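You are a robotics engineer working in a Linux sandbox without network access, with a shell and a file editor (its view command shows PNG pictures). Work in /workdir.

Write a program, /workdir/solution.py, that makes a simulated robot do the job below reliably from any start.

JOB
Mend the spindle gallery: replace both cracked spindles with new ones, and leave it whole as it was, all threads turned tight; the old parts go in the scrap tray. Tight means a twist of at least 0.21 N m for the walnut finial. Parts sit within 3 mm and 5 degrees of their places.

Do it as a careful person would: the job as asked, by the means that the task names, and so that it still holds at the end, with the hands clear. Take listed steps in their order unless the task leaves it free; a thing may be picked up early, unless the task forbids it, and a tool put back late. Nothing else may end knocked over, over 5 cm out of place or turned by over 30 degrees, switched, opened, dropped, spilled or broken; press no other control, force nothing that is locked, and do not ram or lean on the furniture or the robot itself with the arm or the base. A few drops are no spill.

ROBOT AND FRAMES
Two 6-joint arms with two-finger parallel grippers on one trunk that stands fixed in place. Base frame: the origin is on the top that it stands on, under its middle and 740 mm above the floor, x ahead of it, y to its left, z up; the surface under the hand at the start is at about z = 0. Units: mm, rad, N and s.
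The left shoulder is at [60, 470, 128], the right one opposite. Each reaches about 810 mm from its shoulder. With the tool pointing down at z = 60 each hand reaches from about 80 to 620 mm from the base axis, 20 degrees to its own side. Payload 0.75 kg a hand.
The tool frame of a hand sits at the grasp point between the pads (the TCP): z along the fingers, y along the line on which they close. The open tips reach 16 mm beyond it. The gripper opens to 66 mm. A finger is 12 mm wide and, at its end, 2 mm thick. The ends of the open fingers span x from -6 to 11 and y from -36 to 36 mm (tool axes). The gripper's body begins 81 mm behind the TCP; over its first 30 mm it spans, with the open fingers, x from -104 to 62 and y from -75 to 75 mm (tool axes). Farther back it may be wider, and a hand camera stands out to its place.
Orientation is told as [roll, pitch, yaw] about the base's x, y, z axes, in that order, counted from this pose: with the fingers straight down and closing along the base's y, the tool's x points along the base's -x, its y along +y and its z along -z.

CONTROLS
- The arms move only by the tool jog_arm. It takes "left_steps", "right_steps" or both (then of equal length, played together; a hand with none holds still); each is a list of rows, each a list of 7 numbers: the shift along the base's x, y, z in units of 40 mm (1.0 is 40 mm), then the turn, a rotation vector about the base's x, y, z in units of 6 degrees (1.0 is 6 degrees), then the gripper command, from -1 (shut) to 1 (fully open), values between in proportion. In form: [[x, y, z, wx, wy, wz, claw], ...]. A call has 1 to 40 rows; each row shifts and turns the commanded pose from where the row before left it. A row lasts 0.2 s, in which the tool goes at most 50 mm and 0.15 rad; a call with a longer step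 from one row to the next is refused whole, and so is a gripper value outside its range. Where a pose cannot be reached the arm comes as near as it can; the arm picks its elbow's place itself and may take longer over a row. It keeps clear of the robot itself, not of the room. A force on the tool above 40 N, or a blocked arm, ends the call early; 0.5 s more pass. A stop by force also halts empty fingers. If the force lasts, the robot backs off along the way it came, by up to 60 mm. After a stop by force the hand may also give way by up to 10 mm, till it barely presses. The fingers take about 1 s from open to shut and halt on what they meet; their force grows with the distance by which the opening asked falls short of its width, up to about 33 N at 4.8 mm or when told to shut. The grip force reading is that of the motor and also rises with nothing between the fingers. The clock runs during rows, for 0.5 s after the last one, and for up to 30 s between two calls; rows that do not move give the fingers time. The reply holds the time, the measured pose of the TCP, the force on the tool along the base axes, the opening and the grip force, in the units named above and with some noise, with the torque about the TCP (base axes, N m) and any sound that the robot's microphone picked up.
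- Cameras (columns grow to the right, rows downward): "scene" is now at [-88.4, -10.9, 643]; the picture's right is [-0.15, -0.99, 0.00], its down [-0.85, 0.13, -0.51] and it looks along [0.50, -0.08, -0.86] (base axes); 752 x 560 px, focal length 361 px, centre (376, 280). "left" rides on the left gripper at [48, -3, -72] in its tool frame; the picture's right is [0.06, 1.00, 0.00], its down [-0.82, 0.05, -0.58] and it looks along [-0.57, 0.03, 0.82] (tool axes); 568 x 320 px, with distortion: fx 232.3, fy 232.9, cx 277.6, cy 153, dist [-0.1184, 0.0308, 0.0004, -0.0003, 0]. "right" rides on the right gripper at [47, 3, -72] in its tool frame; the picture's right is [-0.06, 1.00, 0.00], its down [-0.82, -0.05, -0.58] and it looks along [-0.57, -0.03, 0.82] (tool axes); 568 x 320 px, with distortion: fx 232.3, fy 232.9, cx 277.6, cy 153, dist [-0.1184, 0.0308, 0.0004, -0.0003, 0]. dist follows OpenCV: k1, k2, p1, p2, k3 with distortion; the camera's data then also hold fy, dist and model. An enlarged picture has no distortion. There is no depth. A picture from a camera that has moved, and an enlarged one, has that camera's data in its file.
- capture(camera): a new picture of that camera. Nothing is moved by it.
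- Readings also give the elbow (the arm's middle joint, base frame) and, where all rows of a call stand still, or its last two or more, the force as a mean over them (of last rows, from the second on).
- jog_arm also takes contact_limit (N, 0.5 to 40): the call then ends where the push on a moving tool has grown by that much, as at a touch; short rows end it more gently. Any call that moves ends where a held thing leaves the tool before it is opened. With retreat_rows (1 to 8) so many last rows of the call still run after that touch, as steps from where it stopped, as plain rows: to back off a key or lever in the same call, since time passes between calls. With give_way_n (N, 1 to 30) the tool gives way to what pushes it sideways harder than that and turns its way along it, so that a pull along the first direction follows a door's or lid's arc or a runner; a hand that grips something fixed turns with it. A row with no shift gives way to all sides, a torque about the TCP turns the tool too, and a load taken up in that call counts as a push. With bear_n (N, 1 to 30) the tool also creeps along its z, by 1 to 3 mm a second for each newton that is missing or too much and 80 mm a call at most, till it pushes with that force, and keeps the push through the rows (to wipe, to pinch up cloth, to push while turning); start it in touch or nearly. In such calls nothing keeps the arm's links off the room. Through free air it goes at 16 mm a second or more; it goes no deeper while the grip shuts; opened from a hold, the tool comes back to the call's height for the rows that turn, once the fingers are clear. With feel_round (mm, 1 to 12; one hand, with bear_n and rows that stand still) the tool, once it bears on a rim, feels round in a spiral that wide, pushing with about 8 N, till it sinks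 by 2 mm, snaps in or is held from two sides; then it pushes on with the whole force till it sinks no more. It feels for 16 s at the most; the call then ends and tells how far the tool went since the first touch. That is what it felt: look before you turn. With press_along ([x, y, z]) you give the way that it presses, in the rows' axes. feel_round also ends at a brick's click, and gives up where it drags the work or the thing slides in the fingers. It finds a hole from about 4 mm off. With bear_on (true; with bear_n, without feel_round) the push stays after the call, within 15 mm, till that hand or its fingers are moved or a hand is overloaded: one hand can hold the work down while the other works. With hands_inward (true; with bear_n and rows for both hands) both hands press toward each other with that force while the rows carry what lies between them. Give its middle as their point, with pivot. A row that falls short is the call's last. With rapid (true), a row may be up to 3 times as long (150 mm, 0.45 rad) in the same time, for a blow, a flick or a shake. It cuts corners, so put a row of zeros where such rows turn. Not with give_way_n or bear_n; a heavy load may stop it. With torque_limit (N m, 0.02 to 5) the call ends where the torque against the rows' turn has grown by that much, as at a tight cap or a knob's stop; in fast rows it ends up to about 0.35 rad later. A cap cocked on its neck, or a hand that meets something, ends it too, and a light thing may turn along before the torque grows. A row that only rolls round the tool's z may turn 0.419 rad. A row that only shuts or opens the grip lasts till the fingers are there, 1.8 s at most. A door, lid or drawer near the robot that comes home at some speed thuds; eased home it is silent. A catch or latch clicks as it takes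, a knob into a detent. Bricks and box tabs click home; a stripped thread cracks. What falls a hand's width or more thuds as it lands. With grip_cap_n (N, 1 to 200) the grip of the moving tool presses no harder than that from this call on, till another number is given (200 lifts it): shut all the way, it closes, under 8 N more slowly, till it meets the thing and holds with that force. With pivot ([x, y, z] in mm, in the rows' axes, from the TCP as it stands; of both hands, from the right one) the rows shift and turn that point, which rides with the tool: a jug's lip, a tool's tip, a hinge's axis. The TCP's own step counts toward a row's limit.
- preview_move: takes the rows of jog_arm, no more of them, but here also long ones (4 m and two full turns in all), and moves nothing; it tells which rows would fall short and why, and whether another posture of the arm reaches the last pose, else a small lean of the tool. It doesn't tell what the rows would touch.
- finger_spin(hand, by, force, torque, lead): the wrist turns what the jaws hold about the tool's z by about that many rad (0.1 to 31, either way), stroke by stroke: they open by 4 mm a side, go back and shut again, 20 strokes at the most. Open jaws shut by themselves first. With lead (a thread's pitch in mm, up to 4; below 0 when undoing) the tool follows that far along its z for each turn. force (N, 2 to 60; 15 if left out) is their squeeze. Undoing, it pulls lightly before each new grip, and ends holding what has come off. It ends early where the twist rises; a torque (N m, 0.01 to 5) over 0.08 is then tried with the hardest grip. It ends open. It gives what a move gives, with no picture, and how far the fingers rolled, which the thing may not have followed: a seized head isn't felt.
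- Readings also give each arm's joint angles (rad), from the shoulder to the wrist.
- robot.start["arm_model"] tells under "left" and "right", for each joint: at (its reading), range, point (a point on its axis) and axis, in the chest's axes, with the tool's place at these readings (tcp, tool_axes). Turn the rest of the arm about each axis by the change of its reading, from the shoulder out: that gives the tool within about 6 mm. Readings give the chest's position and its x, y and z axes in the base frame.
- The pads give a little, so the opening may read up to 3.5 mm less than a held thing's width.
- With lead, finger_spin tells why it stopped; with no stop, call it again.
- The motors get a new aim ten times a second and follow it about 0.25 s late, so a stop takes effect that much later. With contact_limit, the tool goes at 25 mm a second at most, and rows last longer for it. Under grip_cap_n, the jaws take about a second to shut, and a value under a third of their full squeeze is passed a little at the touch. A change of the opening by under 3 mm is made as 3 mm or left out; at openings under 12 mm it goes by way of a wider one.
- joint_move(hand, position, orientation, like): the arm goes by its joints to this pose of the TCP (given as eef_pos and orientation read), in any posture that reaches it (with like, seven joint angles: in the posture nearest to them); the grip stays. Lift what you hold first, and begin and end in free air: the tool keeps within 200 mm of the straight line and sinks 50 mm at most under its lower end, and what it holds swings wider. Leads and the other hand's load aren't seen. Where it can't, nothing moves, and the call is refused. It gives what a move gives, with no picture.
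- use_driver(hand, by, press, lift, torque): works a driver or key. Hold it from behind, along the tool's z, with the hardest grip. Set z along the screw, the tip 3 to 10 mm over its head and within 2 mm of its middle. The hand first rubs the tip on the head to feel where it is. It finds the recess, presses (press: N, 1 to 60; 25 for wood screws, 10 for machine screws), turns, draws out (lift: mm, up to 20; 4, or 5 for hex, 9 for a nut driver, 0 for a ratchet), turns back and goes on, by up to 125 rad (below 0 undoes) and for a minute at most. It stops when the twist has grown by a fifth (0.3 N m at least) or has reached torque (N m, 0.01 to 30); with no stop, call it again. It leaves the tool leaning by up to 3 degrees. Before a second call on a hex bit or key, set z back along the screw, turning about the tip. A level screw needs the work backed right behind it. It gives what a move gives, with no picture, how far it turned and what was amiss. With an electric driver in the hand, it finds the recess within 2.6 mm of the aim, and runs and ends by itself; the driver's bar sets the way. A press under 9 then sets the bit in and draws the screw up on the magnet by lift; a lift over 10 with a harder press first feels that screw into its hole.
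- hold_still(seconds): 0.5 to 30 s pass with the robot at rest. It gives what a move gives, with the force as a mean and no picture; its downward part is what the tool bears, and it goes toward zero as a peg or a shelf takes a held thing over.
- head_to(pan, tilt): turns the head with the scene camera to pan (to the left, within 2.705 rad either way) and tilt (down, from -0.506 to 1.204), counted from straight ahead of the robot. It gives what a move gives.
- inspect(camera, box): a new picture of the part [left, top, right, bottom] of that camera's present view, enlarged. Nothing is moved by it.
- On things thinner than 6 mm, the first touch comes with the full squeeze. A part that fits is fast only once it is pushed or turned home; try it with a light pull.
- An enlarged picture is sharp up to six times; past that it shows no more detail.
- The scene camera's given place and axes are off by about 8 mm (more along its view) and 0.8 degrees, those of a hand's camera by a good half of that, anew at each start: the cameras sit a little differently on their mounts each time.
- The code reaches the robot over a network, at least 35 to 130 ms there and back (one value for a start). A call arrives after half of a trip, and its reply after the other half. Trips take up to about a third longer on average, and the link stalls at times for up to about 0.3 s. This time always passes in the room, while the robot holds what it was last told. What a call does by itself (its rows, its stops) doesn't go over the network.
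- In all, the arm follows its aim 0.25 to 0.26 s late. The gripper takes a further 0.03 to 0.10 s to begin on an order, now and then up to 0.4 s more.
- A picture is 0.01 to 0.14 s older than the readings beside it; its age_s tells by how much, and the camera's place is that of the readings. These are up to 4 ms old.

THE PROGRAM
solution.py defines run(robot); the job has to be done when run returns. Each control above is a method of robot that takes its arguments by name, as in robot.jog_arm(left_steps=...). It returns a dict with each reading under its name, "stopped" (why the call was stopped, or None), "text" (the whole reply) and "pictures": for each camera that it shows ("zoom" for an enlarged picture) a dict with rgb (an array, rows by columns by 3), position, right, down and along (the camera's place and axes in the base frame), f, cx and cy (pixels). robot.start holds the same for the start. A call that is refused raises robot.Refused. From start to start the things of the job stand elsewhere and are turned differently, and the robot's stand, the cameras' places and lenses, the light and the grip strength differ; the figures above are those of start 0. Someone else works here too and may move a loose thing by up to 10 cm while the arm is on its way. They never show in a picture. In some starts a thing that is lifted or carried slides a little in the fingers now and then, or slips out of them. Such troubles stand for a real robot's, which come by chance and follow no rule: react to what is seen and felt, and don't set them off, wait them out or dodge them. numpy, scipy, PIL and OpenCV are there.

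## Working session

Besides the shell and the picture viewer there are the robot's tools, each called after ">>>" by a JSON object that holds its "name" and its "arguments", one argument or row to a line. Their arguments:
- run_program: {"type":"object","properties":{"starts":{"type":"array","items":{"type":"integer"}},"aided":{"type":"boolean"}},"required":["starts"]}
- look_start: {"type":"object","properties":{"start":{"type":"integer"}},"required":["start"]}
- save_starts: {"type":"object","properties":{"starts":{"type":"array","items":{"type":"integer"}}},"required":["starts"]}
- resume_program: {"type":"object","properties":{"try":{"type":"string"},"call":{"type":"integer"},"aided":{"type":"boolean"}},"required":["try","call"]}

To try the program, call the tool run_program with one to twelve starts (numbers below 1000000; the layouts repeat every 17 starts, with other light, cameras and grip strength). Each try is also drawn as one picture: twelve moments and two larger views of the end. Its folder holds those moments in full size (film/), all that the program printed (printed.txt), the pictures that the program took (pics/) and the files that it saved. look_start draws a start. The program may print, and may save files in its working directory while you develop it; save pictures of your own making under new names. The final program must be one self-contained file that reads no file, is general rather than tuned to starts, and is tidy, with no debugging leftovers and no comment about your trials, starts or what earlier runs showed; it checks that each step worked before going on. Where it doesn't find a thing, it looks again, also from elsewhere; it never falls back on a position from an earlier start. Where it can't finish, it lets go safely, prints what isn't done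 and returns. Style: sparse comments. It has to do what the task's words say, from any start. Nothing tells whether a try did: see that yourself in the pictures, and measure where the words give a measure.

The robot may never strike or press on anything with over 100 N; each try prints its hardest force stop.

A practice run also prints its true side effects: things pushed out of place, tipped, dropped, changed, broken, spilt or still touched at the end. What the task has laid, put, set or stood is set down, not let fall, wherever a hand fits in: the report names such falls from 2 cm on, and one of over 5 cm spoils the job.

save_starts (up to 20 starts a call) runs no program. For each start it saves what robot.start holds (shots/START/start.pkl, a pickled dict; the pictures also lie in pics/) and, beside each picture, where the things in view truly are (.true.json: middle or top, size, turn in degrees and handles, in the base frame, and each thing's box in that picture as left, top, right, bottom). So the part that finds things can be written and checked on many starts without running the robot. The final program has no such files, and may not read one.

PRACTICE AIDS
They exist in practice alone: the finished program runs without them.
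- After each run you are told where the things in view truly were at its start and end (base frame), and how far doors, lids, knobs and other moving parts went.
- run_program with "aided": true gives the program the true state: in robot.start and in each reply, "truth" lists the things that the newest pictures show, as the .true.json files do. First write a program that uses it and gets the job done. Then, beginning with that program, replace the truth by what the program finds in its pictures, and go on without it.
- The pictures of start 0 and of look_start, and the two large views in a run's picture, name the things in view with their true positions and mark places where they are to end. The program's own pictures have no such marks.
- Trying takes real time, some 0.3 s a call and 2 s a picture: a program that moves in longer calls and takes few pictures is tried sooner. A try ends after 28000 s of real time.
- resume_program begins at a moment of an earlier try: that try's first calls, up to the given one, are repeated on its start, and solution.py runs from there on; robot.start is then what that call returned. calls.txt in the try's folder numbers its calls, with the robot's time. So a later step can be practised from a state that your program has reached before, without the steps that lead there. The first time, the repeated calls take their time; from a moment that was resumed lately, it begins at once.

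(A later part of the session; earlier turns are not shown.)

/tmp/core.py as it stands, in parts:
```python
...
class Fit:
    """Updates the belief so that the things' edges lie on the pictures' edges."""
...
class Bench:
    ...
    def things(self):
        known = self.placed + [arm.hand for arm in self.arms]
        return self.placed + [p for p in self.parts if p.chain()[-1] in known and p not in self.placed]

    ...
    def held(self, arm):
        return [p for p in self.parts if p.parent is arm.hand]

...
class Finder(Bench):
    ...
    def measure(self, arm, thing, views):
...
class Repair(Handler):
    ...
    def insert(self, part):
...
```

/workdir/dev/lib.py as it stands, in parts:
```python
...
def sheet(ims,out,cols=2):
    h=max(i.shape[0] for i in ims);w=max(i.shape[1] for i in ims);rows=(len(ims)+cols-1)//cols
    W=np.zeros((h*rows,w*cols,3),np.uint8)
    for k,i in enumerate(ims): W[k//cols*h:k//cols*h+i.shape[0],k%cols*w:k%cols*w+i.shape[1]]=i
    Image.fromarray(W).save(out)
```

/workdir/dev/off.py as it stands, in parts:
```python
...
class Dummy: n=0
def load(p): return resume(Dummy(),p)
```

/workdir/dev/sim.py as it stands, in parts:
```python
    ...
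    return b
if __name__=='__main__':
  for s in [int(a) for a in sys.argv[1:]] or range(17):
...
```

```bash
cd /workdir && sed -n 340,670p src/f_job.py; cat dev/hooks.py dev/all.py dev/off.py dev/show.py
```

```text
        arm.move(self.above(arm, over(10), 15), over(16))
        self.lower_in(arm, part, UP * RAIL_TOP, over, STUD_TOP - RAIL_TOP, lambda: self.find(arm, self.base), 5, first_turn)
        truth(self.robot, "base", "finial")  #D
        self.disown(arm, part, self.base, pose(UP * (RAIL_TOP + THREAD_LENGTH - PITCH * (arm.twist + ROLL_LIMIT) / (2 * np.pi))))
        self.belief.loosen(part, spread(0, 0, 0, 0.4))

    def screw_down(self):
        arm = self.stud_arm
        for _ in range(14):
            self.regrip(arm, -ROLL_LIMIT)
            stopped = self.stroke(arm, ROLL_LIMIT - arm.twist, 0.25 if self.finial_height() > 2 else 0.1, 0.13)
            if stopped and self.finial_height() < 1.5 and self.tighten(arm):
                self.tight = True
                return self.lift(arm, 45)
        raise Trouble("the finial does not come tight")

    def tighten(self, arm):
        """Turn on in small steps till the wrist feels the wanted twist, and open the fingers under that load."""
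        self.regrip(arm, 0.0, PAD_MIDDLE)
        arm.press(5)
        for _ in range(40):
            arm.roll(0.04, 0.04)
            print("   twist %.2f" % arm.twist, arm.torque, arm.width)  #D
            if arm.torque[2] > TIGHT:
                arm.grip(60)
                arm.press(0)
                return True
        return False

    # ------------------------------------------------------------ the handrail

    def take_rail(self):
        """Take it by its middle, the way round that spares the wrist at the gallery."""
        arm, rail = self.stud_arm, self.rail
        ends = sorted((0, np.pi), key=lambda a: abs(wrap(yaw_of(self.base.T) + a - arm.azimuth(self.base.at))))
        G, = self.choose(arm, [(grasp_at(UP * RAIL_GRIP, a),) for a in ends], lambda G: rail.world @ G, 55,
                         self.group(rail.chain()[-1]))
        self.take(arm, rail, G, 32)

    def seat_rail(self, arm):
        rail = self.rail

        def over(height, aside=0.0):
            return self.base.world @ pose([0, aside, RAIL_SEAT + height], yaw=end) @ inv(rail.T)

        def watch():
            self.belief.loosen(self.base, flat(0.5, 0.2))
            self.find(arm, self.base, more=[self.view(around=self.gallery_box())])

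        end = np.pi * (abs(wrap(tool_yaw(self.base.world @ inv(rail.T)) - arm.azimuth(self.base.at))) > 2.7)
        self.park(self.other(arm))
        self.travel(arm, self.above(arm, over(30, 60 * np.sign(apply(inv(self.base.world), arm.shoulder)[1])), 20))
        self.belief.loosen(rail, in_fingers(rail, 2, 1.5, 0.3))
        self.find(arm, self.base)
        if not self.well_held(rail):
            return
        arm.move(self.above(arm, over(30), 12), over(33))
        for top in (STUD_TOP - RAIL_SEAT, TENON):
            self.lower_in(arm, rail, UP * RAIL_SEAT, over, top, watch, 6)
        self.push_home(arm, rail, pose(UP * RAIL_SEAT, yaw=end), over, watch)
        truth(self.robot, "base", "handrail")  #D

    def push_home(self, arm, part, seat, over, watch):
        """Bring a part that has entered its seat all the way down, see that it is, and let go."""
        for force in (4, 8, 14):
            arm.move(over(-2), step=1.5, learn=False)
            arm.press(force)
            self.belief.loosen(part, in_fingers(part, 0.7, 0.7))
            watch()
            off = inv(self.base.world @ seat) @ part.world
            print("   home", part.name, off[:3, 3], tilt_of(off) / DEG)  #D
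            if off[2, 3] < 2.2 and tilt_of(off) < (1.2 if part is self.rail else 4) * DEG:
                self.let_go(arm, part, OPENING[part.name], self.base, seat)
                return self.lift(arm, 45)
        raise Trouble(f"the {part.name} does not go all the way down")

    # ------------------------------------------------------------ the spindles

    def slot(self, x):
        return apply(self.base.world, [x, 0, BASE_TOP - TENON])

    def empty_slots(self):
        filled = [p.T[0, 3] for p in self.parts if p.name == "spindle" and p.parent is self.base]
        return [x for x in SLOTS if x not in filled]

    def aslant_first(self, options):
        """Options that begin with a yaw; those go first from which the camera sees past the neighbouring spindles."""
        return sorted(options, key=lambda o: abs(wrap(o[0] - yaw_of(self.base.T), np.pi)) < 28 * DEG)

    def collar_grasp(self, foot, part, leans=LEANS):
        """The yaw and lean with which the left hand holds a spindle that stands there."""
        p = foot + UP * COLLAR_GRIP
        options = self.aslant_first([(yaw, lean) for lean in leans for yaw in turns(self.left.azimuth(p), 10)])
        return self.choose(self.left, options, lambda *o: grasp_at(p, *o), 36, [part], 30, 8)

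    def pull(self, part, leans=LEANS):
        yaw, lean = self.collar_grasp(part.at, part, leans)
        self.take(self.left, part, grasp_at(UP * COLLAR_GRIP, yaw - yaw_of(part.world), lean), 18)

    def take_spare(self):
        """Take a new spindle with a lean that also suits the slot it is meant for."""
        part, leans = next(s for s in self.spares if s.parent is self.holder), list(LEANS)
        while True:
            _, lean = self.collar_grasp(self.slot(self.empty_slots()[0]), part, leans)
            with contextlib.suppress(OutOfReach):
                self.collar_grasp(part.at, part, [lean])
                break
            leans.remove(lean)
        self.pull(part, [lean])

    def scrap(self, part):
        arm, tray = self.right, self.tray

        def lying(across, end, height):
            T = tray.world @ pose([across, 0, 13.5 + height], yaw=end) @ LYING @ pose(-middle(part))
            return min((T @ pose(yaw=a) @ inv(part.T) for a in turns(0, 2)), key=lean_of)

        def free(*option):
            P = apply(lying(*option) @ part.T, surface(part))
            return all(thing.distance(P).min() > 1 for thing in self.group(tray))

        ends = sorted((-np.pi / 2, np.pi / 2), key=lambda a: abs(wrap(tool_yaw(lying(0, a, 0)) - arm.azimuth(tray.at))))
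        places = itertools.product((0, 10, 20), (0, 0.4, -0.4), (-20, 20, -30, 30, 0), ends)
        options = ((x, end + swing, height) for height, swing, x, end in places if free(x, end + swing, height))
        self.park(self.left)
        across, end, height = self.choose(arm, options, lying, 30, [part], 25, 5)
        self.travel(arm, lying(across, end, height + 80))
        self.belief.loosen(part, in_fingers(part, 2, 3))
        self.find(arm, tray)
        arm.home(lying(across, end, height + 16), 1.5)
        self.find(arm, tray)
        arm.move(lying(across, end, height + 2), step=2.0, learn=False)
        print("   down", apply(inv(tray.world), apply(part.world, middle(part))))  #D
        self.let_go(arm, part, 30, tray, inv(tray.world) @ part.world)
        self.belief.loosen(part, flat(8, 5))
        self.lift(arm, 60)
        self.look(arm, tray)

    def insert(self, part):
        arm, x = self.left, self.empty_slots()[0]
        self.park(self.right)
        yaw, = self.choose(arm, self.aslant_first([(y,) for y in turns(arm.azimuth(self.slot(x)), 5)]),
                           lambda y: upright_at(part.T, self.slot(x), y), 36, [part], 30, 8)

        def over(height):
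            return upright_at(part.T, self.slot(x) + UP * height, yaw)

        def watch():
            around = apply(part.world, grid((-45, 45), (-45, 45), (0, 20)))
            self.find(arm, self.base, around, [self.view(around=np.vstack([around, around + UP * 70]))])

        self.travel(arm, self.above(arm, over(TENON), 130))
        self.belief.loosen(part, in_fingers(part, 2, 2))
        self.find(arm, self.base)
        arm.move(self.above(arm, over(TENON), 115), self.above(arm, over(TENON), 35))
        watch()
        arm.move(over(TENON + 15), over(TENON + 5))
        seat = pose([x, 0, BASE_TOP - TENON])
        self.lower_in(arm, part, seat[:3, 3], over, TENON, watch, 6)
        self.push_home(arm, part, seat, over, watch)

    # ------------------------------------------------------------ parts that lie or are held the wrong way

    def grasps(self, arm, part):
        """Ways for an arm to hold a part: a rank (0 suits its next use), the tool's pose in its frame, its width."""
        mine = arm is self.stud_arm
        if part is self.finial:
            return [(3 * (not mine) + abs(lean) / 30, tool_pose(middle(part), yaw, lean * DEG) @ pose(-UP * 6), 33)
                    for lean in (0, 10, -10, 20, -20, 32, -32, 52, -52, 70, -70, 90) for yaw in turns()]
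        if part is self.rail:
            faces = zip((0, 4, 8, 4) if mine else (8, 0, 4, 0), range(4), (32, 18, 32, 18))
            return [(rank + abs(abs(x) - (0 if mine else 60)) / 60 + abs(lean) / 30,
                     rolled(part, k * np.pi / 2) @ grasp_at((x, 0, 9), end, lean * DEG, 11), size)
                    for rank, k, size in faces for x in (0, 60, -60, 105, -105) for end in (0, np.pi) for lean in (0, 18, -18, 34)]
        ranks = {54: 2, 101.5: 1} if arm is self.left else {54: 0, 101.5: 1}
        kinds = [(rank + abs(slant) / 20, height, (90 + slant) * DEG * side, 7.5) for height, rank in ranks.items()
                 for slant in (0, 18, -18, 33, -33) for side in ((1, -1) if height > 54 else (1,))]
        if arm is self.left:
            kinds.append((0, COLLAR_GRIP, self.collar_grasp(self.slot(self.empty_slots()[0]), part)[1], 0))
        return [(rank, rolled(part, end) @ grasp_at(UP * height, yaw, lean, short), 18)
                for rank, height, lean, short in kinds for end in (0, np.pi) for yaw in turns()]

    def pick_up(self, part):
        ways, tips = {arm: [] for arm in self.arms}, np.vstack(hand_parts(OPENING[part.name])[:2])
        for arm in self.arms:
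            for rank, G, size in self.grasps(arm, part):
                T = part.world @ G
                sunk = max(0.0, 1 - apply(T, tips)[:, 2].min())
                if lean_of(T) < 42 * DEG and abs(T[2, 1]) < 0.3 and sunk < 4:
                    cost = rank + 0.5 * lean_of(T) + 3 * abs(T[2, 1]) + 0.05 * abs(wrap(tool_yaw(T) - arm.azimuth(part.at)))
                    ways[arm].append((cost, G @ pose(-UP * sunk / np.cos(lean_of(T))), size))
            ways[arm].sort(key=lambda way: way[0])
        for arm in sorted((arm for arm in self.arms if ways[arm]), key=lambda arm: ways[arm][0][0]):
            try:
                _, G, size = self.choose(arm, ways[arm], lambda _, G, size: part.world @ G, OPENING[part.name], [part], 25, 6)
            except OutOfReach:
                continue
            say("   pick", arm.side, part.name, G[:3, 3], G[:3, 2], "lean %.0f" % (lean_of(part.world @ G) / DEG))  #D
            return self.take(arm, part, G, size)
        self.make_room(part)

    def make_room(self, part):
        """Move the gallery away from a part that neither hand can get at."""
        at, base = apply(part.world, middle(part)), self.base
        shifts = self.free_shifts(np.array([size * heading(a) for size in (0, 30, 45, 60) for a in turns()]))
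        shifts = shifts[self.upright_reach(self.stud_arm, base.at + shifts) > -30]
        gaps = base.distance(at - shifts)
        P = apply(part.world, surface(part))
        rides = P[:, 2].min() > 4 and base.distance(P).min() < 25
        if rides or not base.distance(at[None])[0] + 10 < gaps.max(initial=0) < 190:
            raise Trouble(f"neither hand can get at the {part.name}")
        say("   make room", shifts[gaps.argmax()], base.distance(at[None]), gaps.max())  #D
        self.carry_gallery(self.stud_arm, shifts[gaps.argmax()])
        self.in_doubt = True

    def pass_on(self, arm, part):
        self.hand_over(arm, part, self.grasps(self.other(arm), part))

    # ------------------------------------------------------------ the order of work

    def swapped(self):
        return bool(self.cracked) and all(s.parent is self.tray for s in self.cracked) and not self.empty_slots()

    def well_held(self, part):
        """Whether the finial or the handrail sits straight enough in the fingers to go on the stud."""
        tool, (lean, offset) = inv(part.T), (6, 4) if part is self.finial else (12, 20)
        print("   held", part.name, "%.1f" % (lean_of(tool) / DEG), tool[:3, 3])  #D
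        return lean_of(tool) < lean * DEG and np.hypot(*tool[:2, 3]) < offset

    def step_with(self, arm, part):
        """What is to be done with a part in this hand."""
        if self.badly_held is part:
            return self.pass_on, arm, part
        from_above = lean_of(inv(part.T)) < 50 * DEG
        due = self.swapped() and arm is self.stud_arm and self.spare_reach(arm) > 0 and self.well_held(part)
        if part is self.finial:
            return (self.start_thread if due and self.rail.parent is self.base else self.set_finial_aside), arm
        if part is self.rail and arm is self.stud_arm and from_above:
            return (self.seat_rail, arm) if due else (self.put_aside, arm, part, arm)
        if part in self.spares and arm is self.left and from_above:
            return self.insert, part
        if part in self.cracked and arm is self.right:
            return self.scrap, part
        return self.pass_on, arm, part

    def next_step(self):
        """What is to be done next, as a method and its arguments."""
        base, rail, finial = self.base, self.rail, self.finial
        if self.in_doubt or not self.spares:
            return (self.take_stock if self.in_doubt else self.survey),
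        for arm in self.arms:
            for part in self.held(arm):
                return self.step_with(arm, part)
        if self.strays:
            return self.pick_up, self.strays[0]
        if self.tight:
            shift, swing = self.way_home()
            return (self.put_back if np.linalg.norm(shift) > 30 or abs(swing) > 15 * DEG else self.check_result),
        if self.spare_reach(self.stud_arm) < (13 if finial.parent is base and not self.cracked else 0):
            return self.bring_within_reach,
        if not self.swapped():
            if finial.parent is base:
                return self.unscrew,
            if rail.parent is base:
                return self.take_rail,
            if not self.cracked:
                return self.find_cracked,
            old = [s for s in self.cracked if s.parent is base]
            return (self.pull, old[0]) if old else (self.take_spare,)
        if rail.parent is not base:
            return self.take_rail,
        return (self.screw_down,) if finial.parent is base else (self.pick_up, finial)

    def undone(self):
        old = sum(s.parent is not self.tray for s in self.cracked) if self.cracked else 2
        points = {f"{old} cracked spindle(s) not in the scrap tray": old,
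                  "new spindles not in the gallery": not self.spares or any(s.parent is not self.base for s in self.spares),
                  "handrail not on the gallery": self.rail.parent is not self.base,
                  "finial not screwed tight": not self.tight}
        return [point for point, open_ in points.items() if open_] or ["last check of the gallery and its place"]

    def give_up(self):
        """Put down what the hands hold, and take them away."""
        failures = Trouble, self.robot.Refused
        for arm in self.arms:
            with contextlib.suppress(*failures):
                self.back_off(arm)
                for part in self.held(arm):
                    self.put_aside(arm, part, arm)
            with contextlib.suppress(*failures):
                for part in self.held(arm):
                    arm.touch_down(arm.hand.at[2])
                    self.let_go(arm, part, OPEN_WIDTH, None, part.world)
                self.back_off(arm)
                self.park(arm)
        print("Not done:", "; ".join(self.undone()))

    def work(self):
        troubles = 0
        for _ in range(MOST_STEPS):
            step, *arguments = self.next_step()
            print("STEP", step.__name__, self.robot.n)  #D
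            checkpoint(self, "%03d_%s" % (self.robot.n, step.__name__))  #D
            self.chosen = []
            try:
                step(*arguments)
            except (Trouble, self.robot.Refused) as trouble:
                print(f"{step.__name__}: {trouble}")
                say("TROUBLE", self.robot.n, step.__name__, trouble)  #D
                print(traceback.format_exc())  #D
                self.in_doubt, self.shunned, troubles = True, self.shunned + self.chosen, troubles + 1
                if isinstance(trouble, OutOfReach):
                    self.badly_held = next((part for arm in self.arms for part in self.held(arm)), None)
            if self.done or troubles > MOST_TROUBLES:
                break
        if not self.done:
            say("GIVING UP", self.undone())  #D
            self.give_up()


def run(robot):
    Repair(robot).work()


# ---- development hooks
import pickle, time
np.set_printoptions(precision=2, suppress=True, linewidth=220)
import builtins, os, traceback
QUIET=[os.getcwd().find('/workdir/dev')<0]
def say(*a): builtins.print(*a); print(*a) if QUIET[0] else None
def print(*a):
    if QUIET[0]:
        with open('log.txt','a') as f: builtins.print(*a,file=f)
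    else: builtins.print(*a)
_N=[0]; _T0=time.process_time()
def _draw(view,things,blockers):
    im=view.rgb.copy(); im[view.blind]=im[view.blind]*0.7+np.array([0,0,60]); sc=1.5 if im.shape[1]<700 else 1.14
    im=cv2.resize(im,None,fx=sc,fy=sc,interpolation=cv2.INTER_CUBIC)
    o=Outline(view,things,blockers,5); uv=view.project(o.placed(o.P)); r,c=o.search(uv,1.0)
    for p,a,b in zip(uv,r,c):
        cv2.circle(im,tuple((((p+.5)*sc-.5)*16).round().astype(int)),12,(0,255,0) if abs(a)<1.2 and b>.25 else (255,0,255),-1,cv2.LINE_AA,4)
    return im
_init=Fit.__init__
def _fit(self,belief,views,things,blockers=(),coarse=True):
    _init(self,belief,views,things,blockers,coarse); _N[0]+=1
    names=sorted({t.name for t in things})
    print('  fit',_N[0],[v.camera.chain()[v.camera.name=='zoom'].name[:5]+'z'*(v.camera.name=='zoom') for v in views],' '.join('%s %d/%.2f'%(n[:7],*self.support(*[t for t in things if t.name==n])) for n in names),'z %.1f'%self.surprise)
    for k,v in enumerate(views):
        im=_draw(v,things,blockers); cv2.putText(im,'%d'%_N[0],(5,22),0,.8,(255,255,0),2); cv2.imwrite('fit%03d_%d.jpg'%(_N[0],k),im[...,::-1])
Fit.__init__=_fit
def _short(r,side):
    return '%s F%s M%s w%.1f g%.0f t%.0f'%(np.array(r[side+'_eef_pos']),np.array(r[side+'_force']),np.array(r[side+'_torque']),r[side+'_width'],r[side+'_finger_force'],r['t'])
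class Spy:
    def __init__(self,robot): self._r=robot; self.start=robot.start; self.Refused=robot.Refused; self.n=0; self.truth=robot.start.get('truth')
    def __getattr__(self,name):
        f=getattr(self._r,name)
        def g(**k):
            r=f(**k); self.n+=1
            if r.get('truth'): self.truth=r['truth']
            opts={a:b for a,b in k.items() if not a.endswith('steps')}
            if name not in('capture','inspect') and ((opts and name!='joint_move') or r['stopped'] or 'out of reach' in r['text'] or 'sound' in r['text'] or 'heard' in r['text']):
                side=k.get('hand') or ('left' if 'left_steps' in k else 'right')
                print(' #%d'%self.n,name,opts,_short(r,side),'|',r['stopped'],'|',[l for l in r['text'].split('\n') if not l.startswith(('stop','left_','right_','t:','chest','head pan','left joints','right joints'))])
            return r
        return g
def truth(robot,*names):
    for t in robot.truth or []:
        if 'centre' in t and any(n in t['name'] for n in names): print('    TRUE',t['name'],t['centre'],t['yaw'],t['tilt'])
def show(n):
    T=n.world; print('    est ',n.name,T[:3,3],'yaw %.1f tilt %.1f'%(yaw_of(T)/DEG,tilt_of(T)/DEG))
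import io
class _P(pickle.Pickler):
    def persistent_id(self,o):
        if isinstance(o,Spy): return ('robot',)
        if isinstance(o,type) and globals().get(o.__name__) is o and o.__module__==Spy.__module__: return ('class',o.__name__)
def _vget(v): return dict(pic=dict(rgb=cv2.imencode('.jpg',v.rgb,[cv2.IMWRITE_JPEG_QUALITY,97,cv2.IMWRITE_JPEG_SAMPLING_FACTOR,cv2.IMWRITE_JPEG_SAMPLING_FACTOR_444])[1],f=v.f[0],fy=v.f[1],cx=v.c[0]+.5,cy=v.c[1]+.5,dist=v.dist),camera=v.camera,blind=np.packbits(v.blind))
def _vset(v,d):
    if 'pic' not in d: return vars(v).update(d)
    v.__init__(dict(d['pic'],rgb=cv2.imdecode(d['pic']['rgb'],1)),d['camera']); v.blind=np.unpackbits(d['blind'])[:v.blind.size].reshape(v.blind.shape)>0
View.__getstate__=_vget; View.__setstate__=_vset
def checkpoint(b,name):
    with open('ck_%s.pkl'%name,'wb') as f: _P(f).dump((b,b.robot.n,_N[0]))
    print('CHECKPOINT',name,'call',b.robot.n)
def resume(robot,path):
    class U(pickle.Unpickler):
        def persistent_load(self,p): return robot if p[0]=='robot' else globals()[p[1]]
    b,robot.n,_N[0]=U(open('/workdir/runs/'+path,'rb')).load(); return b
VERBOSE=[False]
_play=Arm.play
def play(self,path,*a,**k):
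    r=_play(self,path,*a,**k)
    if VERBOSE[0]:
        print('      play n%d dq'%len(path),((self.q-path[-1])*1e3).round(1),'dx',(self.forward(self.q)[:3,3]-self.forward(path[-1])[:3,3]).round(1),'bias',(self.bias*1e3).round(1),'fr',self.friction.round(2))
    return r
Arm.play=play
def staged(b,*stages):
    try:
        for s in stages: s(b)
    except Exception as e:
        checkpoint(b,'crash'); print(traceback.format_exc()); say('FAILED',b.robot.n,repr(e),[l.split()[-1] for l in traceback.format_exc().split('\n') if ', in ' in l][1:])

Hole.facing=1
_resume=resume
def resume(robot,path):
    b=_resume(robot,path)
    if not hasattr(b,'strays'):
        b.strays=[]; b.cracked=getattr(b,"cracked",0) or []; b.home=shifted(b.base.T,-getattr(b,'carried',0)); b.in_doubt=b.done=False; b.tight=getattr(b,'tight',False)
        b.rail.shapes=list(RAIL); b.stud_arm=max(b.arms,key=lambda a:b.upright_reach(a,b.base.at))
        for x,s in list(b.spindles.items()):
            if s in b.spares: b.spindles[x]=b.cracked[[k for k in b.spindles if b.spindles[k] in b.spares+b.cracked].index(x)]
    return b
_resume2=resume
def resume(robot,path):
    b=_resume2(robot,path); b.stand.shapes=list(STAND)
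    if not hasattr(b,'first'): b.first=b.plain; b.news=None
    return b
Node.colour='oak'
_resume3=resume
def resume(robot,path):
    b=_resume3(robot,path); b.finial.colour,b.tray.colour,b.leaflet.colour='walnut','red','pale'
    for s in b.cracked: s.colour='weathered'
    return b
_resume4=resume
def resume(robot,path):
    b=_resume4(robot,path)
    if not hasattr(b,'chosen'): b.chosen,b.shunned=[],[]
    return b
Bench.badly_held=None
_measure=Finder.measure
def measure(self,arm,thing,views):
    if QUIET[0]:
        keep={k:getattr(self,k) for k in('first','plain','news','bare','whole')}; wh=[a.whole for a in self.arms]
        for k in keep: setattr(self,k,None)
        for a in self.arms: a.whole=None
        with open('look_%03d.pkl'%(_N[0]+1),'wb') as f: _P(f).dump((self,arm,thing,views))
        vars(self).update(keep)
        for a,w in zip(self.arms,wh): a.whole=w
    return _measure(self,arm,thing,views)
Finder.measure=measure

_say=say
def say(*a):
    if a[0] in('TROUBLE','GIVING UP','FAILED','LOST'): builtins.print(' '.join(str(x) for x in a)[:110])
    print(*a)
def run(robot):
    robot=Spy(robot); b=Repair(robot)
    staged(b,Repair.work)
"""offline: from off import *; b=load('032_start0/ck_crash.pkl')"""
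import sys; sys.path.insert(0,'/workdir/dev')
from lib import source
exec(source()+open('/workdir/dev/hooks.py').read())
class Dummy: n=0
def load(p): return resume(Dummy(),p)
from lib import *
a=sys.argv[1:]; d=a[0]; fs=[f for n in a[1:] for f in sorted(glob.glob('%s/fit%03d_*.jpg'%(d,int(n))))]
ims=[np.array(Image.open(f)) for f in fs]; c=2 if len(ims)<=4 else 3
sheet([cv2.resize(i,None,fx=1500/c/i.shape[1],fy=1500/c/i.shape[1],interpolation=cv2.INTER_AREA) for i in ims],'/tmp/a.png',c)
```

```bash
cd /workdir && ls runs | tail -30; d=runs/054_start3017; grep -n "STEP\|TROUBLE" $d/log.txt | head -40; grep -n -A3 "fit 7[6-9] \|fit 8[0-2] " $d/log.txt | head -60; python3 dev/show.py $d 77 78 79 80
```

```text
051_start4
051_start6
051_start7
051_start8
052_start1
052_start2
052_start4
052_start6
052_start7
052_start9
053_start1016
053_start3001
053_start3002
053_start3003
053_start3004
053_start3005
053_start3006
053_start3007
053_start3008
053_start3009
053_start3010
053_start3011
054_start3002
054_start3012
054_start3013
054_start3014
054_start3015
054_start3016
054_start3017
054_start3018
3:STEP take_stock 0
17:STEP survey 5
25:STEP unscrew 10
88:STEP set_finial_aside 106
96:STEP take_rail 119
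105:STEP put_aside 133
113:STEP find_cracked 147
117:STEP pull 149
129:STEP pass_on 168
141:STEP scrap 183
150:STEP pull 193
159:STEP pass_on 206
171:STEP scrap 220
180:STEP take_spare 229
189:STEP insert 243
207:STEP take_spare 289
216:STEP insert 300
230:STEP take_rail 326
241:STEP seat_rail 339
291:TROUBLE 434 seat_rail the handrail does not go in
303:STEP take_stock 434
313:STEP seat_rail 440
369:TROUBLE 550 seat_rail the handrail does not go in
381:STEP take_stock 550
391:STEP seat_rail 556
449:TROUBLE 686 seat_rail the handrail does not go in
461:STEP take_stock 686
471:STEP seat_rail 692
529:TROUBLE 835 seat_rail the handrail does not go in
541:STEP take_stock 835
551:STEP seat_rail 841
597:TROUBLE 924 seat_rail the handrail does not go in
609:STEP take_stock 924
619:STEP seat_rail 930
706:TROUBLE 1119 seat_rail the gallery is not where it was
724:STEP take_stock 1119
739:STEP put_aside 1125
742:TROUBLE 1125 put_aside the left hand has no room or no reach there
756:STEP take_stock 1125
765:STEP pass_on 1129
224:  fit 76 ['left ', 'left z', 'scenez'] gallery 601/0.85 spindle 1244/0.88 z 1.6
225-   agree gall 601/0.85 spin 361/0.82
226-   lower spindle 10.0 0 [-0.05 -0.23 13.1 ] [-0.03  0.19  2.23] tilt 0.4
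227:  fit 77 ['left ', 'left z', 'scenez'] gallery 593/0.84 spindle 1313/0.90 z 1.4
228-   agree gall 593/0.84 spin 373/0.85
229-   home spindle [ 0.27 -0.14  0.27] 0.4987029366669719
230-STEP take_rail 326
--
232:  fit 78 ['left '] handrai 116/1.00 z 0.6
233-   agree hand 116/1.00
234:  fit 79 ['left '] handrai 68/0.40 z 1.6
235:  fit 80 ['left '] handrai 142/0.84 z 0.6
236-   agree hand 142/0.84
237:  fit 81 ['left '] handrai 201/0.84 z 0.6
238-   agree hand 201/0.84
239-   miss [ 1.19 -0.78  0.97] [ 0.2  -0.06  0.97]
240-   held handrail 0.2 [-1.89  0.38 20.88]
--
243:  fit 82 ['left '] gallery 80/0.78 handrai 177/0.82 spindle 80/0.91 z 1.5
244-   agree gall 80/0.78 hand 177/0.82
245-   held handrail 2.7 [-1.74  0.07 21.37]
246-  fit 83 ['left ', 'scenez'] gallery 371/0.85 handrai 365/0.74 spindle 1014/0.96 z 0.4
```

View /tmp/a.png

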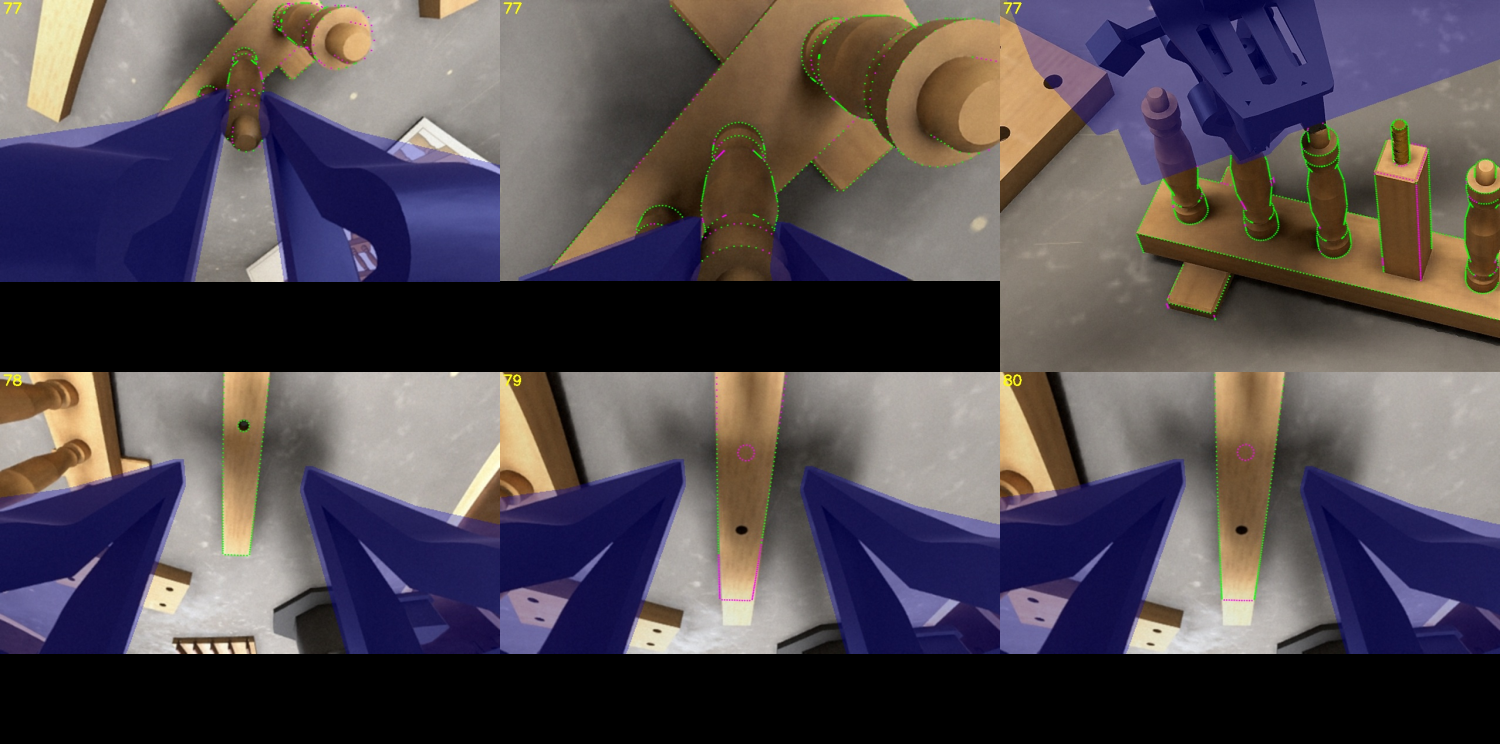

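```bash
cd /workdir/dev && cat > cross.py <<'E'
from off import *
import glob,sys
def ld(p):
    class U(pickle.Unpickler):
        def persistent_load(self,p): return Dummy() if p[0]=='robot' else globals()[p[1]]
    return U(open(p,'rb')).load()
Fit.__init__=_init
_pr=builtins.print
def print(*a): pass
if __name__=='__main__':
  for d in sys.argv[1:]:
    for p in sorted(glob.glob('/workdir/runs/%s/look_*.pkl'%d)):
        b,arm,thing,views=ld(p)
        if not (thing is b.rail or b.rail in b.held(arm)): continue
        if int(p[-7:-4])>110: continue
        before=b.rail.at
        fit=b.measure(arm,thing,views)
        if not fit: _pr(d,p[-7:-4],'none'); continue
        mine=fit.owner==fit.things.index(b.rail); cr=mine&(np.abs(fit.tangents[:,0])<0.8)
        _pr(d[4:],p[-7:-4],thing.name,'held' if b.held(arm) else '    ',len(views),'all %d/%d cross %d/%d'%(fit.hits[mine].sum(),mine.sum(),fit.hits[cr].sum(),cr.sum()),'moved %.1f'%np.linalg.norm(b.rail.at-before))
E
time python3 cross.py 054_start3002 054_start3013 054_start3014 054_start3015 054_start3016 054_start3017 054_start3018 054_start3012 2>&1 | awk '{printf "%s %s %s %s %s %s %s %s %s %s | ", substr($1,6),$2,substr($3,1,4),$4,$5,$6,$7,$8,$9,$10,$11; if (NR%3==0) print ""}' | sed 's/all //g; s/cross/X/g; s/moved//g'
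```

```text
back (most rece clast):      |  "/workdir/dev/X.py", line 7, in <module>     | _init__=_init          | 
          | rror: name '_in is not defined. Did you mean: 'unit'? | 
real	0m0.427s
user	0m0.605s
sys	0m0.028s
```

```bash
cd /workdir/dev && sed -i 's/^Fit.__init__=_init/import off\nFit.__init__=off._init; off.print=lambda *a:None/' cross.py && sed -i "s/return Dummy() if p\[0\]=='robot' else globals()\[p\[1\]\]/return Dummy() if p[0]=='robot' else getattr(off,p[1])/" cross.py
time python3 cross.py 054_start3002 054_start3013 054_start3014 054_start3015 054_start3016 054_start3017 054_start3018 054_start3012 2>&1 | awk '{printf "%s %s %s %s %s %s %s %s %s %s | ", substr($1,6),$2,substr($3,1,4),$4,$5,$6,$7,$8,$9,$10,$11; if (NR%3==0) print ""}' | sed 's/all //g; s/cross/X/g; s/moved//g'
```

```text
3002 034 hand 1 107/110 X 11/11  0.3 | 3002 035 hand 1 160/161 X 15/15  0.1 | 3002 036 hand 1 219/229 X 17/22  0.1 | 
3002 037 hand held 1 216/216 X 29/29  | 3002 038 hand 1 164/165 X 19/20  0.3 | 3002 077 hand 1 116/116 X 14/14  0.2 | 
3002 078 hand 1 166/166 X 20/20  0.0 | 3002 079 hand 1 242/242 X 29/29  0.1 | 3002 080 gheld 1 205/214 X 29/29  | 
3002 081 gheld 2 440/445 X 55/55  | 3002 082 gheld 2 439/444 X 55/55  | 3002 083 gheld 2 424/439 X 52/53  | 
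3002 084 gheld 2 405/427 X 44/46  | 3002 085 gheld 2 401/425 X 41/45  | 3013 032 hand 1 105/107 X 9/10  0.4 | 
3013 033 hand 1 145/148 X 14/15  0.1 | 3013 034 hand 1 204/206 X 17/19  0.1 | 3013 035 hand 1 201/206 X 17/20  0.0 | 
3013 036 hand held 1 189/189 X 25/25  | 3013 037 hand 1 153/153 X 20/20  0.5 | 3013 077 hand 1 113/113 X 13/13  0.5 | 
3013 078 hand 1 155/155 X 20/20  0.3 | 3013 079 hand 1 212/212 X 25/25  0.2 | 3013 080 gheld 1 188/189 X 25/25  | 
3013 081 gheld 2 322/330 X 58/60  | 3013 082 gheld 2 328/329 X 60/60  | 3013 083 gheld 2 322/324 X 57/58  | 
3013 084 gheld 2 318/322 X 57/57  | 3013 085 gheld 2 309/314 X 48/52  | 3013 086 gheld 2 312/315 X 52/53  | 
3014 033 hand 1 110/113 X 11/11  0.4 | 3014 034 hand 1 163/164 X 16/16  0.1 | 3014 035 hand 1 217/227 X 23/23  0.0 | 
3014 036 hand 1 224/233 X 17/17  0.1 | 3014 037 hand held 1 221/222 X 30/30  | 3014 038 hand 1 164/167 X 17/20  0.4 | 
3014 078 hand 1 116/117 X 13/14  0.5 | 3014 079 hand 1 173/173 X 22/22  0.1 | 3014 080 hand 1 244/244 X 30/30  0.2 | 
3014 081 gheld 1 210/211 X 30/30  | 3014 082 gheld 2 486/495 X 68/72  | 3014 083 gheld 2 486/492 X 69/73  | 
3014 084 gheld 2 483/489 X 68/72  | 3014 085 gheld 2 459/477 X 61/66  | 3014 086 gheld 2 458/475 X 59/65  | 
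3015 032 hand 1 107/113 X 10/11  0.3 | 3015 033 hand 1 154/159 X 13/16  0.0 | 3015 034 hand 1 213/227 X 18/23  0.1 | 
3015 035 hand held 1 210/210 X 30/30  | 3015 036 hand 1 162/162 X 20/20  0.2 | 3015 090 hand 1 116/116 X 14/14  0.2 | 
3015 091 hand 1 163/163 X 20/20  0.0 | 3015 092 hand 1 233/233 X 30/30  0.2 | 3015 093 gheld 1 207/210 X 30/30  | 
3015 094 gheld 2 326/328 X 73/74  | 3015 095 gheld 2 329/330 X 74/75  | 3015 096 gheld 2 325/328 X 73/75  | 
3015 097 gheld 2 319/327 X 68/75  | 3015 098 gheld 2 322/328 X 73/75  | 3015 099 gheld 2 319/328 X 70/75  | 
3015 100 gheld 2 304/320 X 60/68  | 3015 101 gheld 2 305/318 X 65/68  | 3016 037 hand 1 107/110 X 9/11  0.2 | 
3016 038 hand 1 158/161 X 14/16  0.1 | 3016 039 hand 1 232/233 X 23/24  0.1 | 3016 040 hand held 1 203/203 X 29/29  | 
3016 041 hand 1 157/157 X 20/20  0.3 | 3016 082 hand 1 114/114 X 14/14  0.2 | 3016 083 hand 1 164/164 X 21/21  0.1 | 
3016 084 hand 1 236/236 X 29/29  0.2 | 3016 085 gheld 1 210/212 X 29/29  | 3016 086 gheld 2 448/451 X 79/82  | 
3016 087 gheld 2 448/450 X 80/82  | 3016 088 gheld 2 447/450 X 81/82  | 3016 089 gheld 2 444/450 X 81/83  | 
3016 090 gheld 2 434/442 X 76/80  | 3016 091 gheld 2 429/437 X 73/76  | 3017 033 hand 1 108/110 X 10/11  0.3 | 
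3017 034 hand 1 162/165 X 15/17  0.2 | 3017 035 hand 1 231/232 X 22/23  0.1 | 3017 036 hand held 1 218/221 X 30/31  | 
3017 037 hand 1 167/169 X 19/21  0.1 | 3017 078 hand 1 115/116 X 13/14  0.1 | 3017 079 hand 1 143/170 X 1/22  0.6 | 
3017 081 hand 1 202/240 X 1/29  0.2 | 3017 082 gheld 1 176/216 X 2/29  | 3017 083 gheld 2 366/491 X 2/71  | 
3017 084 gheld 2 345/467 X 1/69  | 3017 085 gheld 2 364/489 X 1/69  | 3017 086 gheld 2 364/491 X 2/71  | 
3017 087 gheld 2 354/475 X 1/69  | 3017 088 gheld 2 364/484 X 0/71  | 3017 089 gheld 2 353/474 X 0/69  | 
3017 090 gheld 2 365/490 X 3/71  | 3017 091 gheld 2 370/486 X 2/69  | 3017 092 gheld 2 371/491 X 1/69  | 
3017 093 gheld 2 360/479 X 2/69  | 3017 094 gheld 2 365/489 X 1/71  | 3017 095 gheld 2 363/482 X 1/69  | 
3017 096 gheld 2 362/489 X 1/69  | 3017 097 gheld 2 368/494 X 2/71  | 3017 098 gheld 2 363/484 X 1/69  | 
3017 099 gheld 2 366/492 X 4/71  | 3017 100 gheld 2 352/469 X 1/69  | 3017 106 hand held 2 402/498 X 11/59  | 
3017 107 gheld 1 173/217 X 1/29  | 3017 108 gheld 2 368/489 X 1/69  | 3017 109 gheld 2 367/488 X 1/69  | 
3017 110 gheld 2 367/490 X 1/71  | 3018 033 hand 1 109/113 X 11/11  0.2 | 3018 034 hand 1 159/162 X 15/16  0.0 | 
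3018 035 hand 1 219/225 X 18/23  0.1 | 3018 036 hand 1 218/229 X 16/23  0.1 | 3018 037 hand held 1 212/212 X 30/30  | 
3018 038 hand 1 164/164 X 20/20  0.2 | 3018 083 hand 1 115/117 X 12/14  0.1 | 3018 084 hand 1 139/165 X 0/20  9.1 | 
3018 086 hand 1 205/237 X 6/30  0.7 | 3018 087 hand 1 198/235 X 1/30  0.1 | 3018 088 gheld 1 176/210 X 1/30  | 
3018 089 gheld 2 261/326 X 4/62  | 3018 090 gheld 2 260/326 X 3/62  | 3018 091 gheld 2 260/326 X 3/62  | 
3018 092 gheld 2 260/326 X 2/62  | 3018 093 gheld 2 260/323 X 6/60  | 3018 094 gheld 2 255/322 X 1/60  | 
3018 095 gheld 2 260/322 X 5/60  | 3018 096 gheld 2 202/321 X 4/60  | 3018 097 gheld 2 211/318 X 6/60  | 
3018 098 gheld 2 213/322 X 4/60  | 3018 099 gheld 2 220/322 X 6/60  | 3018 100 gheld 2 266/310 X 7/45  | 
3018 102 gheld 2 258/315 X 9/45  | 3018 103 gheld 2 212/311 X 8/45  | 3018 104 gheld 2 282/348 X 6/64  | 
3018 106 gheld 2 297/367 X 8/63  | 3018 108 gheld 2 321/387 X 11/68  | 3018 110 gheld 2 330/400 X 9/67  | 
3012 031 hand 1 105/107 X 9/10  0.7 | 3012 032 hand 1 149/154 X 15/15  0.2 | 3012 033 hand 1 212/218 X 19/22  0.1 | 
3012 034 hand held 1 202/202 X 29/29  | 3012 035 hand 1 158/158 X 20/20  0.6 | 3012 073 hand 1 111/111 X 13/13  0.1 | 
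3012 074 hand 1 158/161 X 17/20  0.1 | 3012 075 hand 1 225/225 X 28/28  0.2 | 3012 076 gheld 1 202/206 X 26/29  | 
3012 077 gheld 2 434/438 X 53/56  | 3012 078 gheld 2 427/433 X 52/55  | 3012 079 gheld 2 427/430 X 52/54  | 
3012 080 gheld 2 409/419 X 44/46  | 3012 081 gheld 2 409/417 X 43/45  | 
real	1m22.072s
user	2m18.228s
sys	0m0.499s
```

```bash
cd /workdir/dev && cat > cross2.py <<'E'
from cross import *
from cross import _pr
rows=[]
for d in sys.argv[1:]:
    for p in sorted(glob.glob('/workdir/runs/%s/look_*.pkl'%d)):
        if int(p[-7:-4])>130: continue
        b,arm,thing,views=ld(p)
        fit=b.measure(arm,thing,views)
        if not fit: _pr(d,p[-7:-4],'none'); continue
        for t in fit.things:
            mine=fit.owner==fit.things.index(t); ax=2 if t.name in('spindle','finial') else 0
            cr=np.abs(fit.tangents[:,ax])<0.8
            rows.append((d[-4:],p[-7:-4],t.name,t in b.held(arm),t is thing,[(int(fit.hits[mine&m].sum()),int((mine&m).sum())) for m in (~cr,cr)]))
pickle.dump(rows,open('/tmp/cross_%s.pkl'%sys.argv[1],'wb'))
E
(OMP_NUM_THREADS=1 python3 cross2.py 054_start3002 054_start3013 054_start3014 054_start3018 & OMP_NUM_THREADS=1 python3 cross2.py 054_start3015 054_start3016 054_start3012 ; wait)
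python3 - <<'E'
import pickle,glob,collections
rows=[r for f in glob.glob('/tmp/cross_*.pkl') for r in pickle.load(open(f,'rb')) if not (r[0]=='3018' and int(r[1])>83)]
g=collections.defaultdict(list)
for d,n,name,held,main,c in rows:
    for k,(h,t) in enumerate(c):
        if t>=8: g[name,held,main,k].append(((h+3)/t,h,t,d,n))
for k in sorted(g): print(k,len(g[k]),['%d/%d %s:%s'%x[1:] for x in sorted(g[k])[:5]])
E
```

```text
054_start3012 090 none
054_start3018 127 none
('finial', False, False, 0) 26 ['31/32 3016:108', '31/32 3016:109', '21/22 3016:016', '32/32 3002:106', '32/32 3016:017']
('finial', False, False, 1) 27 ['25/41 3012:027', '26/38 3013:028', '13/19 3018:014', '34/42 3018:029', '37/45 3016:033']
('finial', False, True, 0) 181 ['14/32 3014:019', '17/32 3014:020', '20/32 3002:100', '5/10 3002:015', '5/10 3012:015']
('finial', False, True, 1) 181 ['27/66 3002:100', '34/66 3014:019', '35/66 3014:020', '25/37 3002:015', '48/63 3015:019']
('finial', True, False, 0) 31 ['7/12 3012:099', '9/12 3012:100', '9/12 3012:101', '10/12 3002:091', '11/12 3016:095']
('finial', True, False, 1) 31 ['37/42 3012:101', '38/43 3002:091', '32/36 3013:029', '34/37 3013:093', '35/38 3013:091']
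('finial', True, True, 0) 8 ['11/12 3018:031', '18/18 3012:098', '8/9 3014:031', '12/12 3002:032', '12/12 3012:029']
('finial', True, True, 1) 8 ['87/90 3012:098', '47/48 3014:031', '45/46 3002:032', '42/43 3015:030', '42/43 3016:035']
('gallery', False, False, 0) 171 ['16/44 3018:022', '4/16 3002:092', '17/40 3018:019', '17/40 3018:020', '21/45 3018:027']
('gallery', False, False, 1) 143 ['4/14 3002:015', '34/74 3012:039', '75/134 3016:045', '18/36 3015:020', '19/36 3015:019']
('gallery', False, True, 0) 177 ['13/33 3016:033', '20/34 3016:096', '36/55 3015:028', '23/35 3002:089', '44/63 3018:030']
('gallery', False, True, 1) 166 ['177/260 3018:082', '177/259 3018:081', '185/262 3018:079', '416/577 3016:070', '433/600 3016:069']
('handrail', False, False, 0) 213 ['66/97 3018:014', '145/189 3002:099', '147/187 3013:022', '142/180 3013:021', '143/181 3013:024']
('handrail', False, False, 1) 122 ['0/13 3014:019', '2/14 3002:100', '7/20 3014:020', '14/16 3012:014', '13/15 3018:014']
('handrail', False, True, 0) 50 ['194/204 3014:035', '195/204 3015:034', '207/216 3014:036', '97/102 3015:032', '134/139 3012:032']
('handrail', False, True, 1) 50 ['16/23 3018:036', '17/22 3002:036', '18/23 3015:034', '18/23 3018:035', '13/16 3015:033']
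('handrail', True, False, 0) 41 ['360/380 3002:085', '361/381 3002:084', '176/185 3002:080', '372/386 3002:083', '240/250 3015:101']
('handrail', True, False, 1) 41 ['60/68 3015:100', '68/75 3015:097', '59/65 3014:086', '61/66 3014:085', '70/75 3015:099']
('handrail', True, True, 0) 7 ['191/192 3014:037', '187/187 3002:037', '182/182 3018:037', '180/180 3015:035', '174/174 3016:040']
('handrail', True, True, 1) 7 ['30/30 3014:037', '30/30 3015:035', '30/30 3018:037', '29/29 3002:037', '29/29 3012:034']
('holder', False, False, 0) 42 ['78/79 3018:072', '100/100 3018:073', '91/91 3014:068', '87/87 3002:069', '87/87 3014:069']
('holder', False, False, 1) 40 ['68/75 3002:070', '55/60 3014:060', '73/78 3002:069', '53/57 3014:061', '64/68 3018:072']
('scrap tray', False, True, 0) 42 ['0/31 3018:049', '0/11 3018:048', '34/35 3014:059', '30/31 3002:049', '28/29 3014:048']
('scrap tray', False, True, 1) 42 ['81/86 3012:045', '90/91 3018:048', '102/102 3016:061', '99/99 3016:051', '95/95 3013:046']
('spindle', False, False, 0) 933 ['15/73 3002:059', '20/78 3014:058', '1/10 3018:014', '28/75 3018:060', '5/14 3018:051']
('spindle', False, False, 1) 945 ['5/16 3015:109', '33/63 3018:053', '5/13 3015:016', '18/34 3018:051', '39/68 3018:054']
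('spindle', False, True, 0) 129 ['27/42 3012:058', '20/32 3015:078', '28/42 3016:065', '29/42 3016:073', '20/30 3013:069']
('spindle', False, True, 1) 119 ['32/52 3014:050', '32/51 3002:069', '38/59 3015:079', '34/53 3018:051', '32/50 3018:062']
('spindle', True, False, 0) 120 ['148/276 3015:087', '150/279 3014:074', '29/57 3015:062', '161/281 3014:072', '139/240 3014:064']
('spindle', True, False, 1) 120 ['113/220 3015:087', '97/183 3015:065', '110/201 3015:068', '28/52 3015:062', '125/209 3014:072']
('spindle', True, True, 0) 14 ['159/173 3013:042', '200/213 3012:050', '189/200 3016:047', '170/180 3013:053', '182/192 3018:055']
('spindle', True, True, 1) 14 ['100/109 3002:054', '110/119 3018:055', '118/127 3016:047', '112/120 3013:053', '119/127 3014:043']
```

```bash
cd /workdir && grep -n -B6 -A6 "fit 19 " runs/054_start3014/log.txt | cut -c1-200; grep -n -B4 -A6 "fit 100 " runs/054_start3002/log.txt | cut -c1-200; python3 - <<'E'
import sys; sys.path.insert(0,'dev')
from lib import *
fs=['runs/054_start3014/fit019_0.jpg','runs/054_start3002/fit100_0.jpg','runs/054_start3018/fit049_0.jpg','runs/054_start3018/fit022_0.jpg']
sheet([np.array(Image.open(f)) for f in fs],'/tmp/a.png',2)
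E
```

```text
33-   miss [0.14 1.36 0.92] [ 0.44  0.34 -1.27]
34-  fit 18 ['left '] finial 100/1.00 gallery 9/1.00 handrai 152/0.99 spindle 0/0.00 z 0.5
35-   agree fini 100/1.00
36-   miss [ 0.26  0.33 -1.48] [ 0.26  0.33 -1.48]
37- #23 jog_arm {'torque_limit': 0.6} [356.4  67.2 166.5] F[ 5.1 -5.5 15.3] M[ 0.41  0.16 -0.11] w32.0 g30 t56 | None | []
38-   stroke 0.19 [357.01  66.99  -0.  ] -53.3 [ 0.41  0.16 -0.11] -0.99
39:  fit 19 ['left '] finial 46/0.47 gallery 33/0.97 handrai 131/0.83 spindle 0/0.00 z 5.5
40-   agree fini 46/0.47
41-   miss [-2.3  -5.25 -0.13] [-0.36 -0.05  1.31]
42-  fit 20 ['left '] finial 52/0.53 gallery 37/0.88 handrai 208/0.82 spindle 0/0.00 z 1.1
43-   agree fini 52/0.53
44-   miss [-0.5  -0.38  0.88] [-0.5  -0.38  0.88]
45- #34 jog_arm {'torque_limit': 0.2} [360.5  70.5 169.6] F[-0.7 -0.9  3.3] M[ 0.   -0.23 -0.03] w31.1 g31 t76 | None | []
315-   miss [-0.25 -0.63 -0.96] [-0.25 -0.63 -0.96]
316- #406 jog_arm {'torque_limit': 0.13} [278.7 -20.8 163.5] F[ 4.4  7.  11.1] M[0.16 0.09 0.13] w31.6 g33 t915 | None | []
317- #407 jog_arm {'torque_limit': 0.13} [278.2 -21.  163.4] F[1.9 3.1 3.4] M[-0.17  0.06 -0.1 ] w31.2 g33 t917 | stopped in row 5 (right hand): the torque grew by the amount asked; the commanded pose
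318-   stroke -0.57 [285.17 -30.4    0.  ] 68.0 [-0.17  0.06 -0.1 ] 1.40
319:  fit 100 ['right'] finial 50/0.51 gallery 3/0.33 handrai 133/0.86 spindle 0/0.00 z 1.7
320-   agree fini 50/0.51
321-   miss [-0.65 -2.15 -2.4 ] [-0.26  0.27 -0.22]
322-  fit 101 ['right'] finial 31/0.31 gallery 6/0.50 handrai 126/0.82 spindle 0/0.00 z 0.4
323-   agree fini 31/0.31
324-  fit 102 ['right'] finial 101/0.99 gallery 13/1.00 handrai 148/0.98 spindle 0/0.00 z 2.3
325-   agree fini 101/0.99
```

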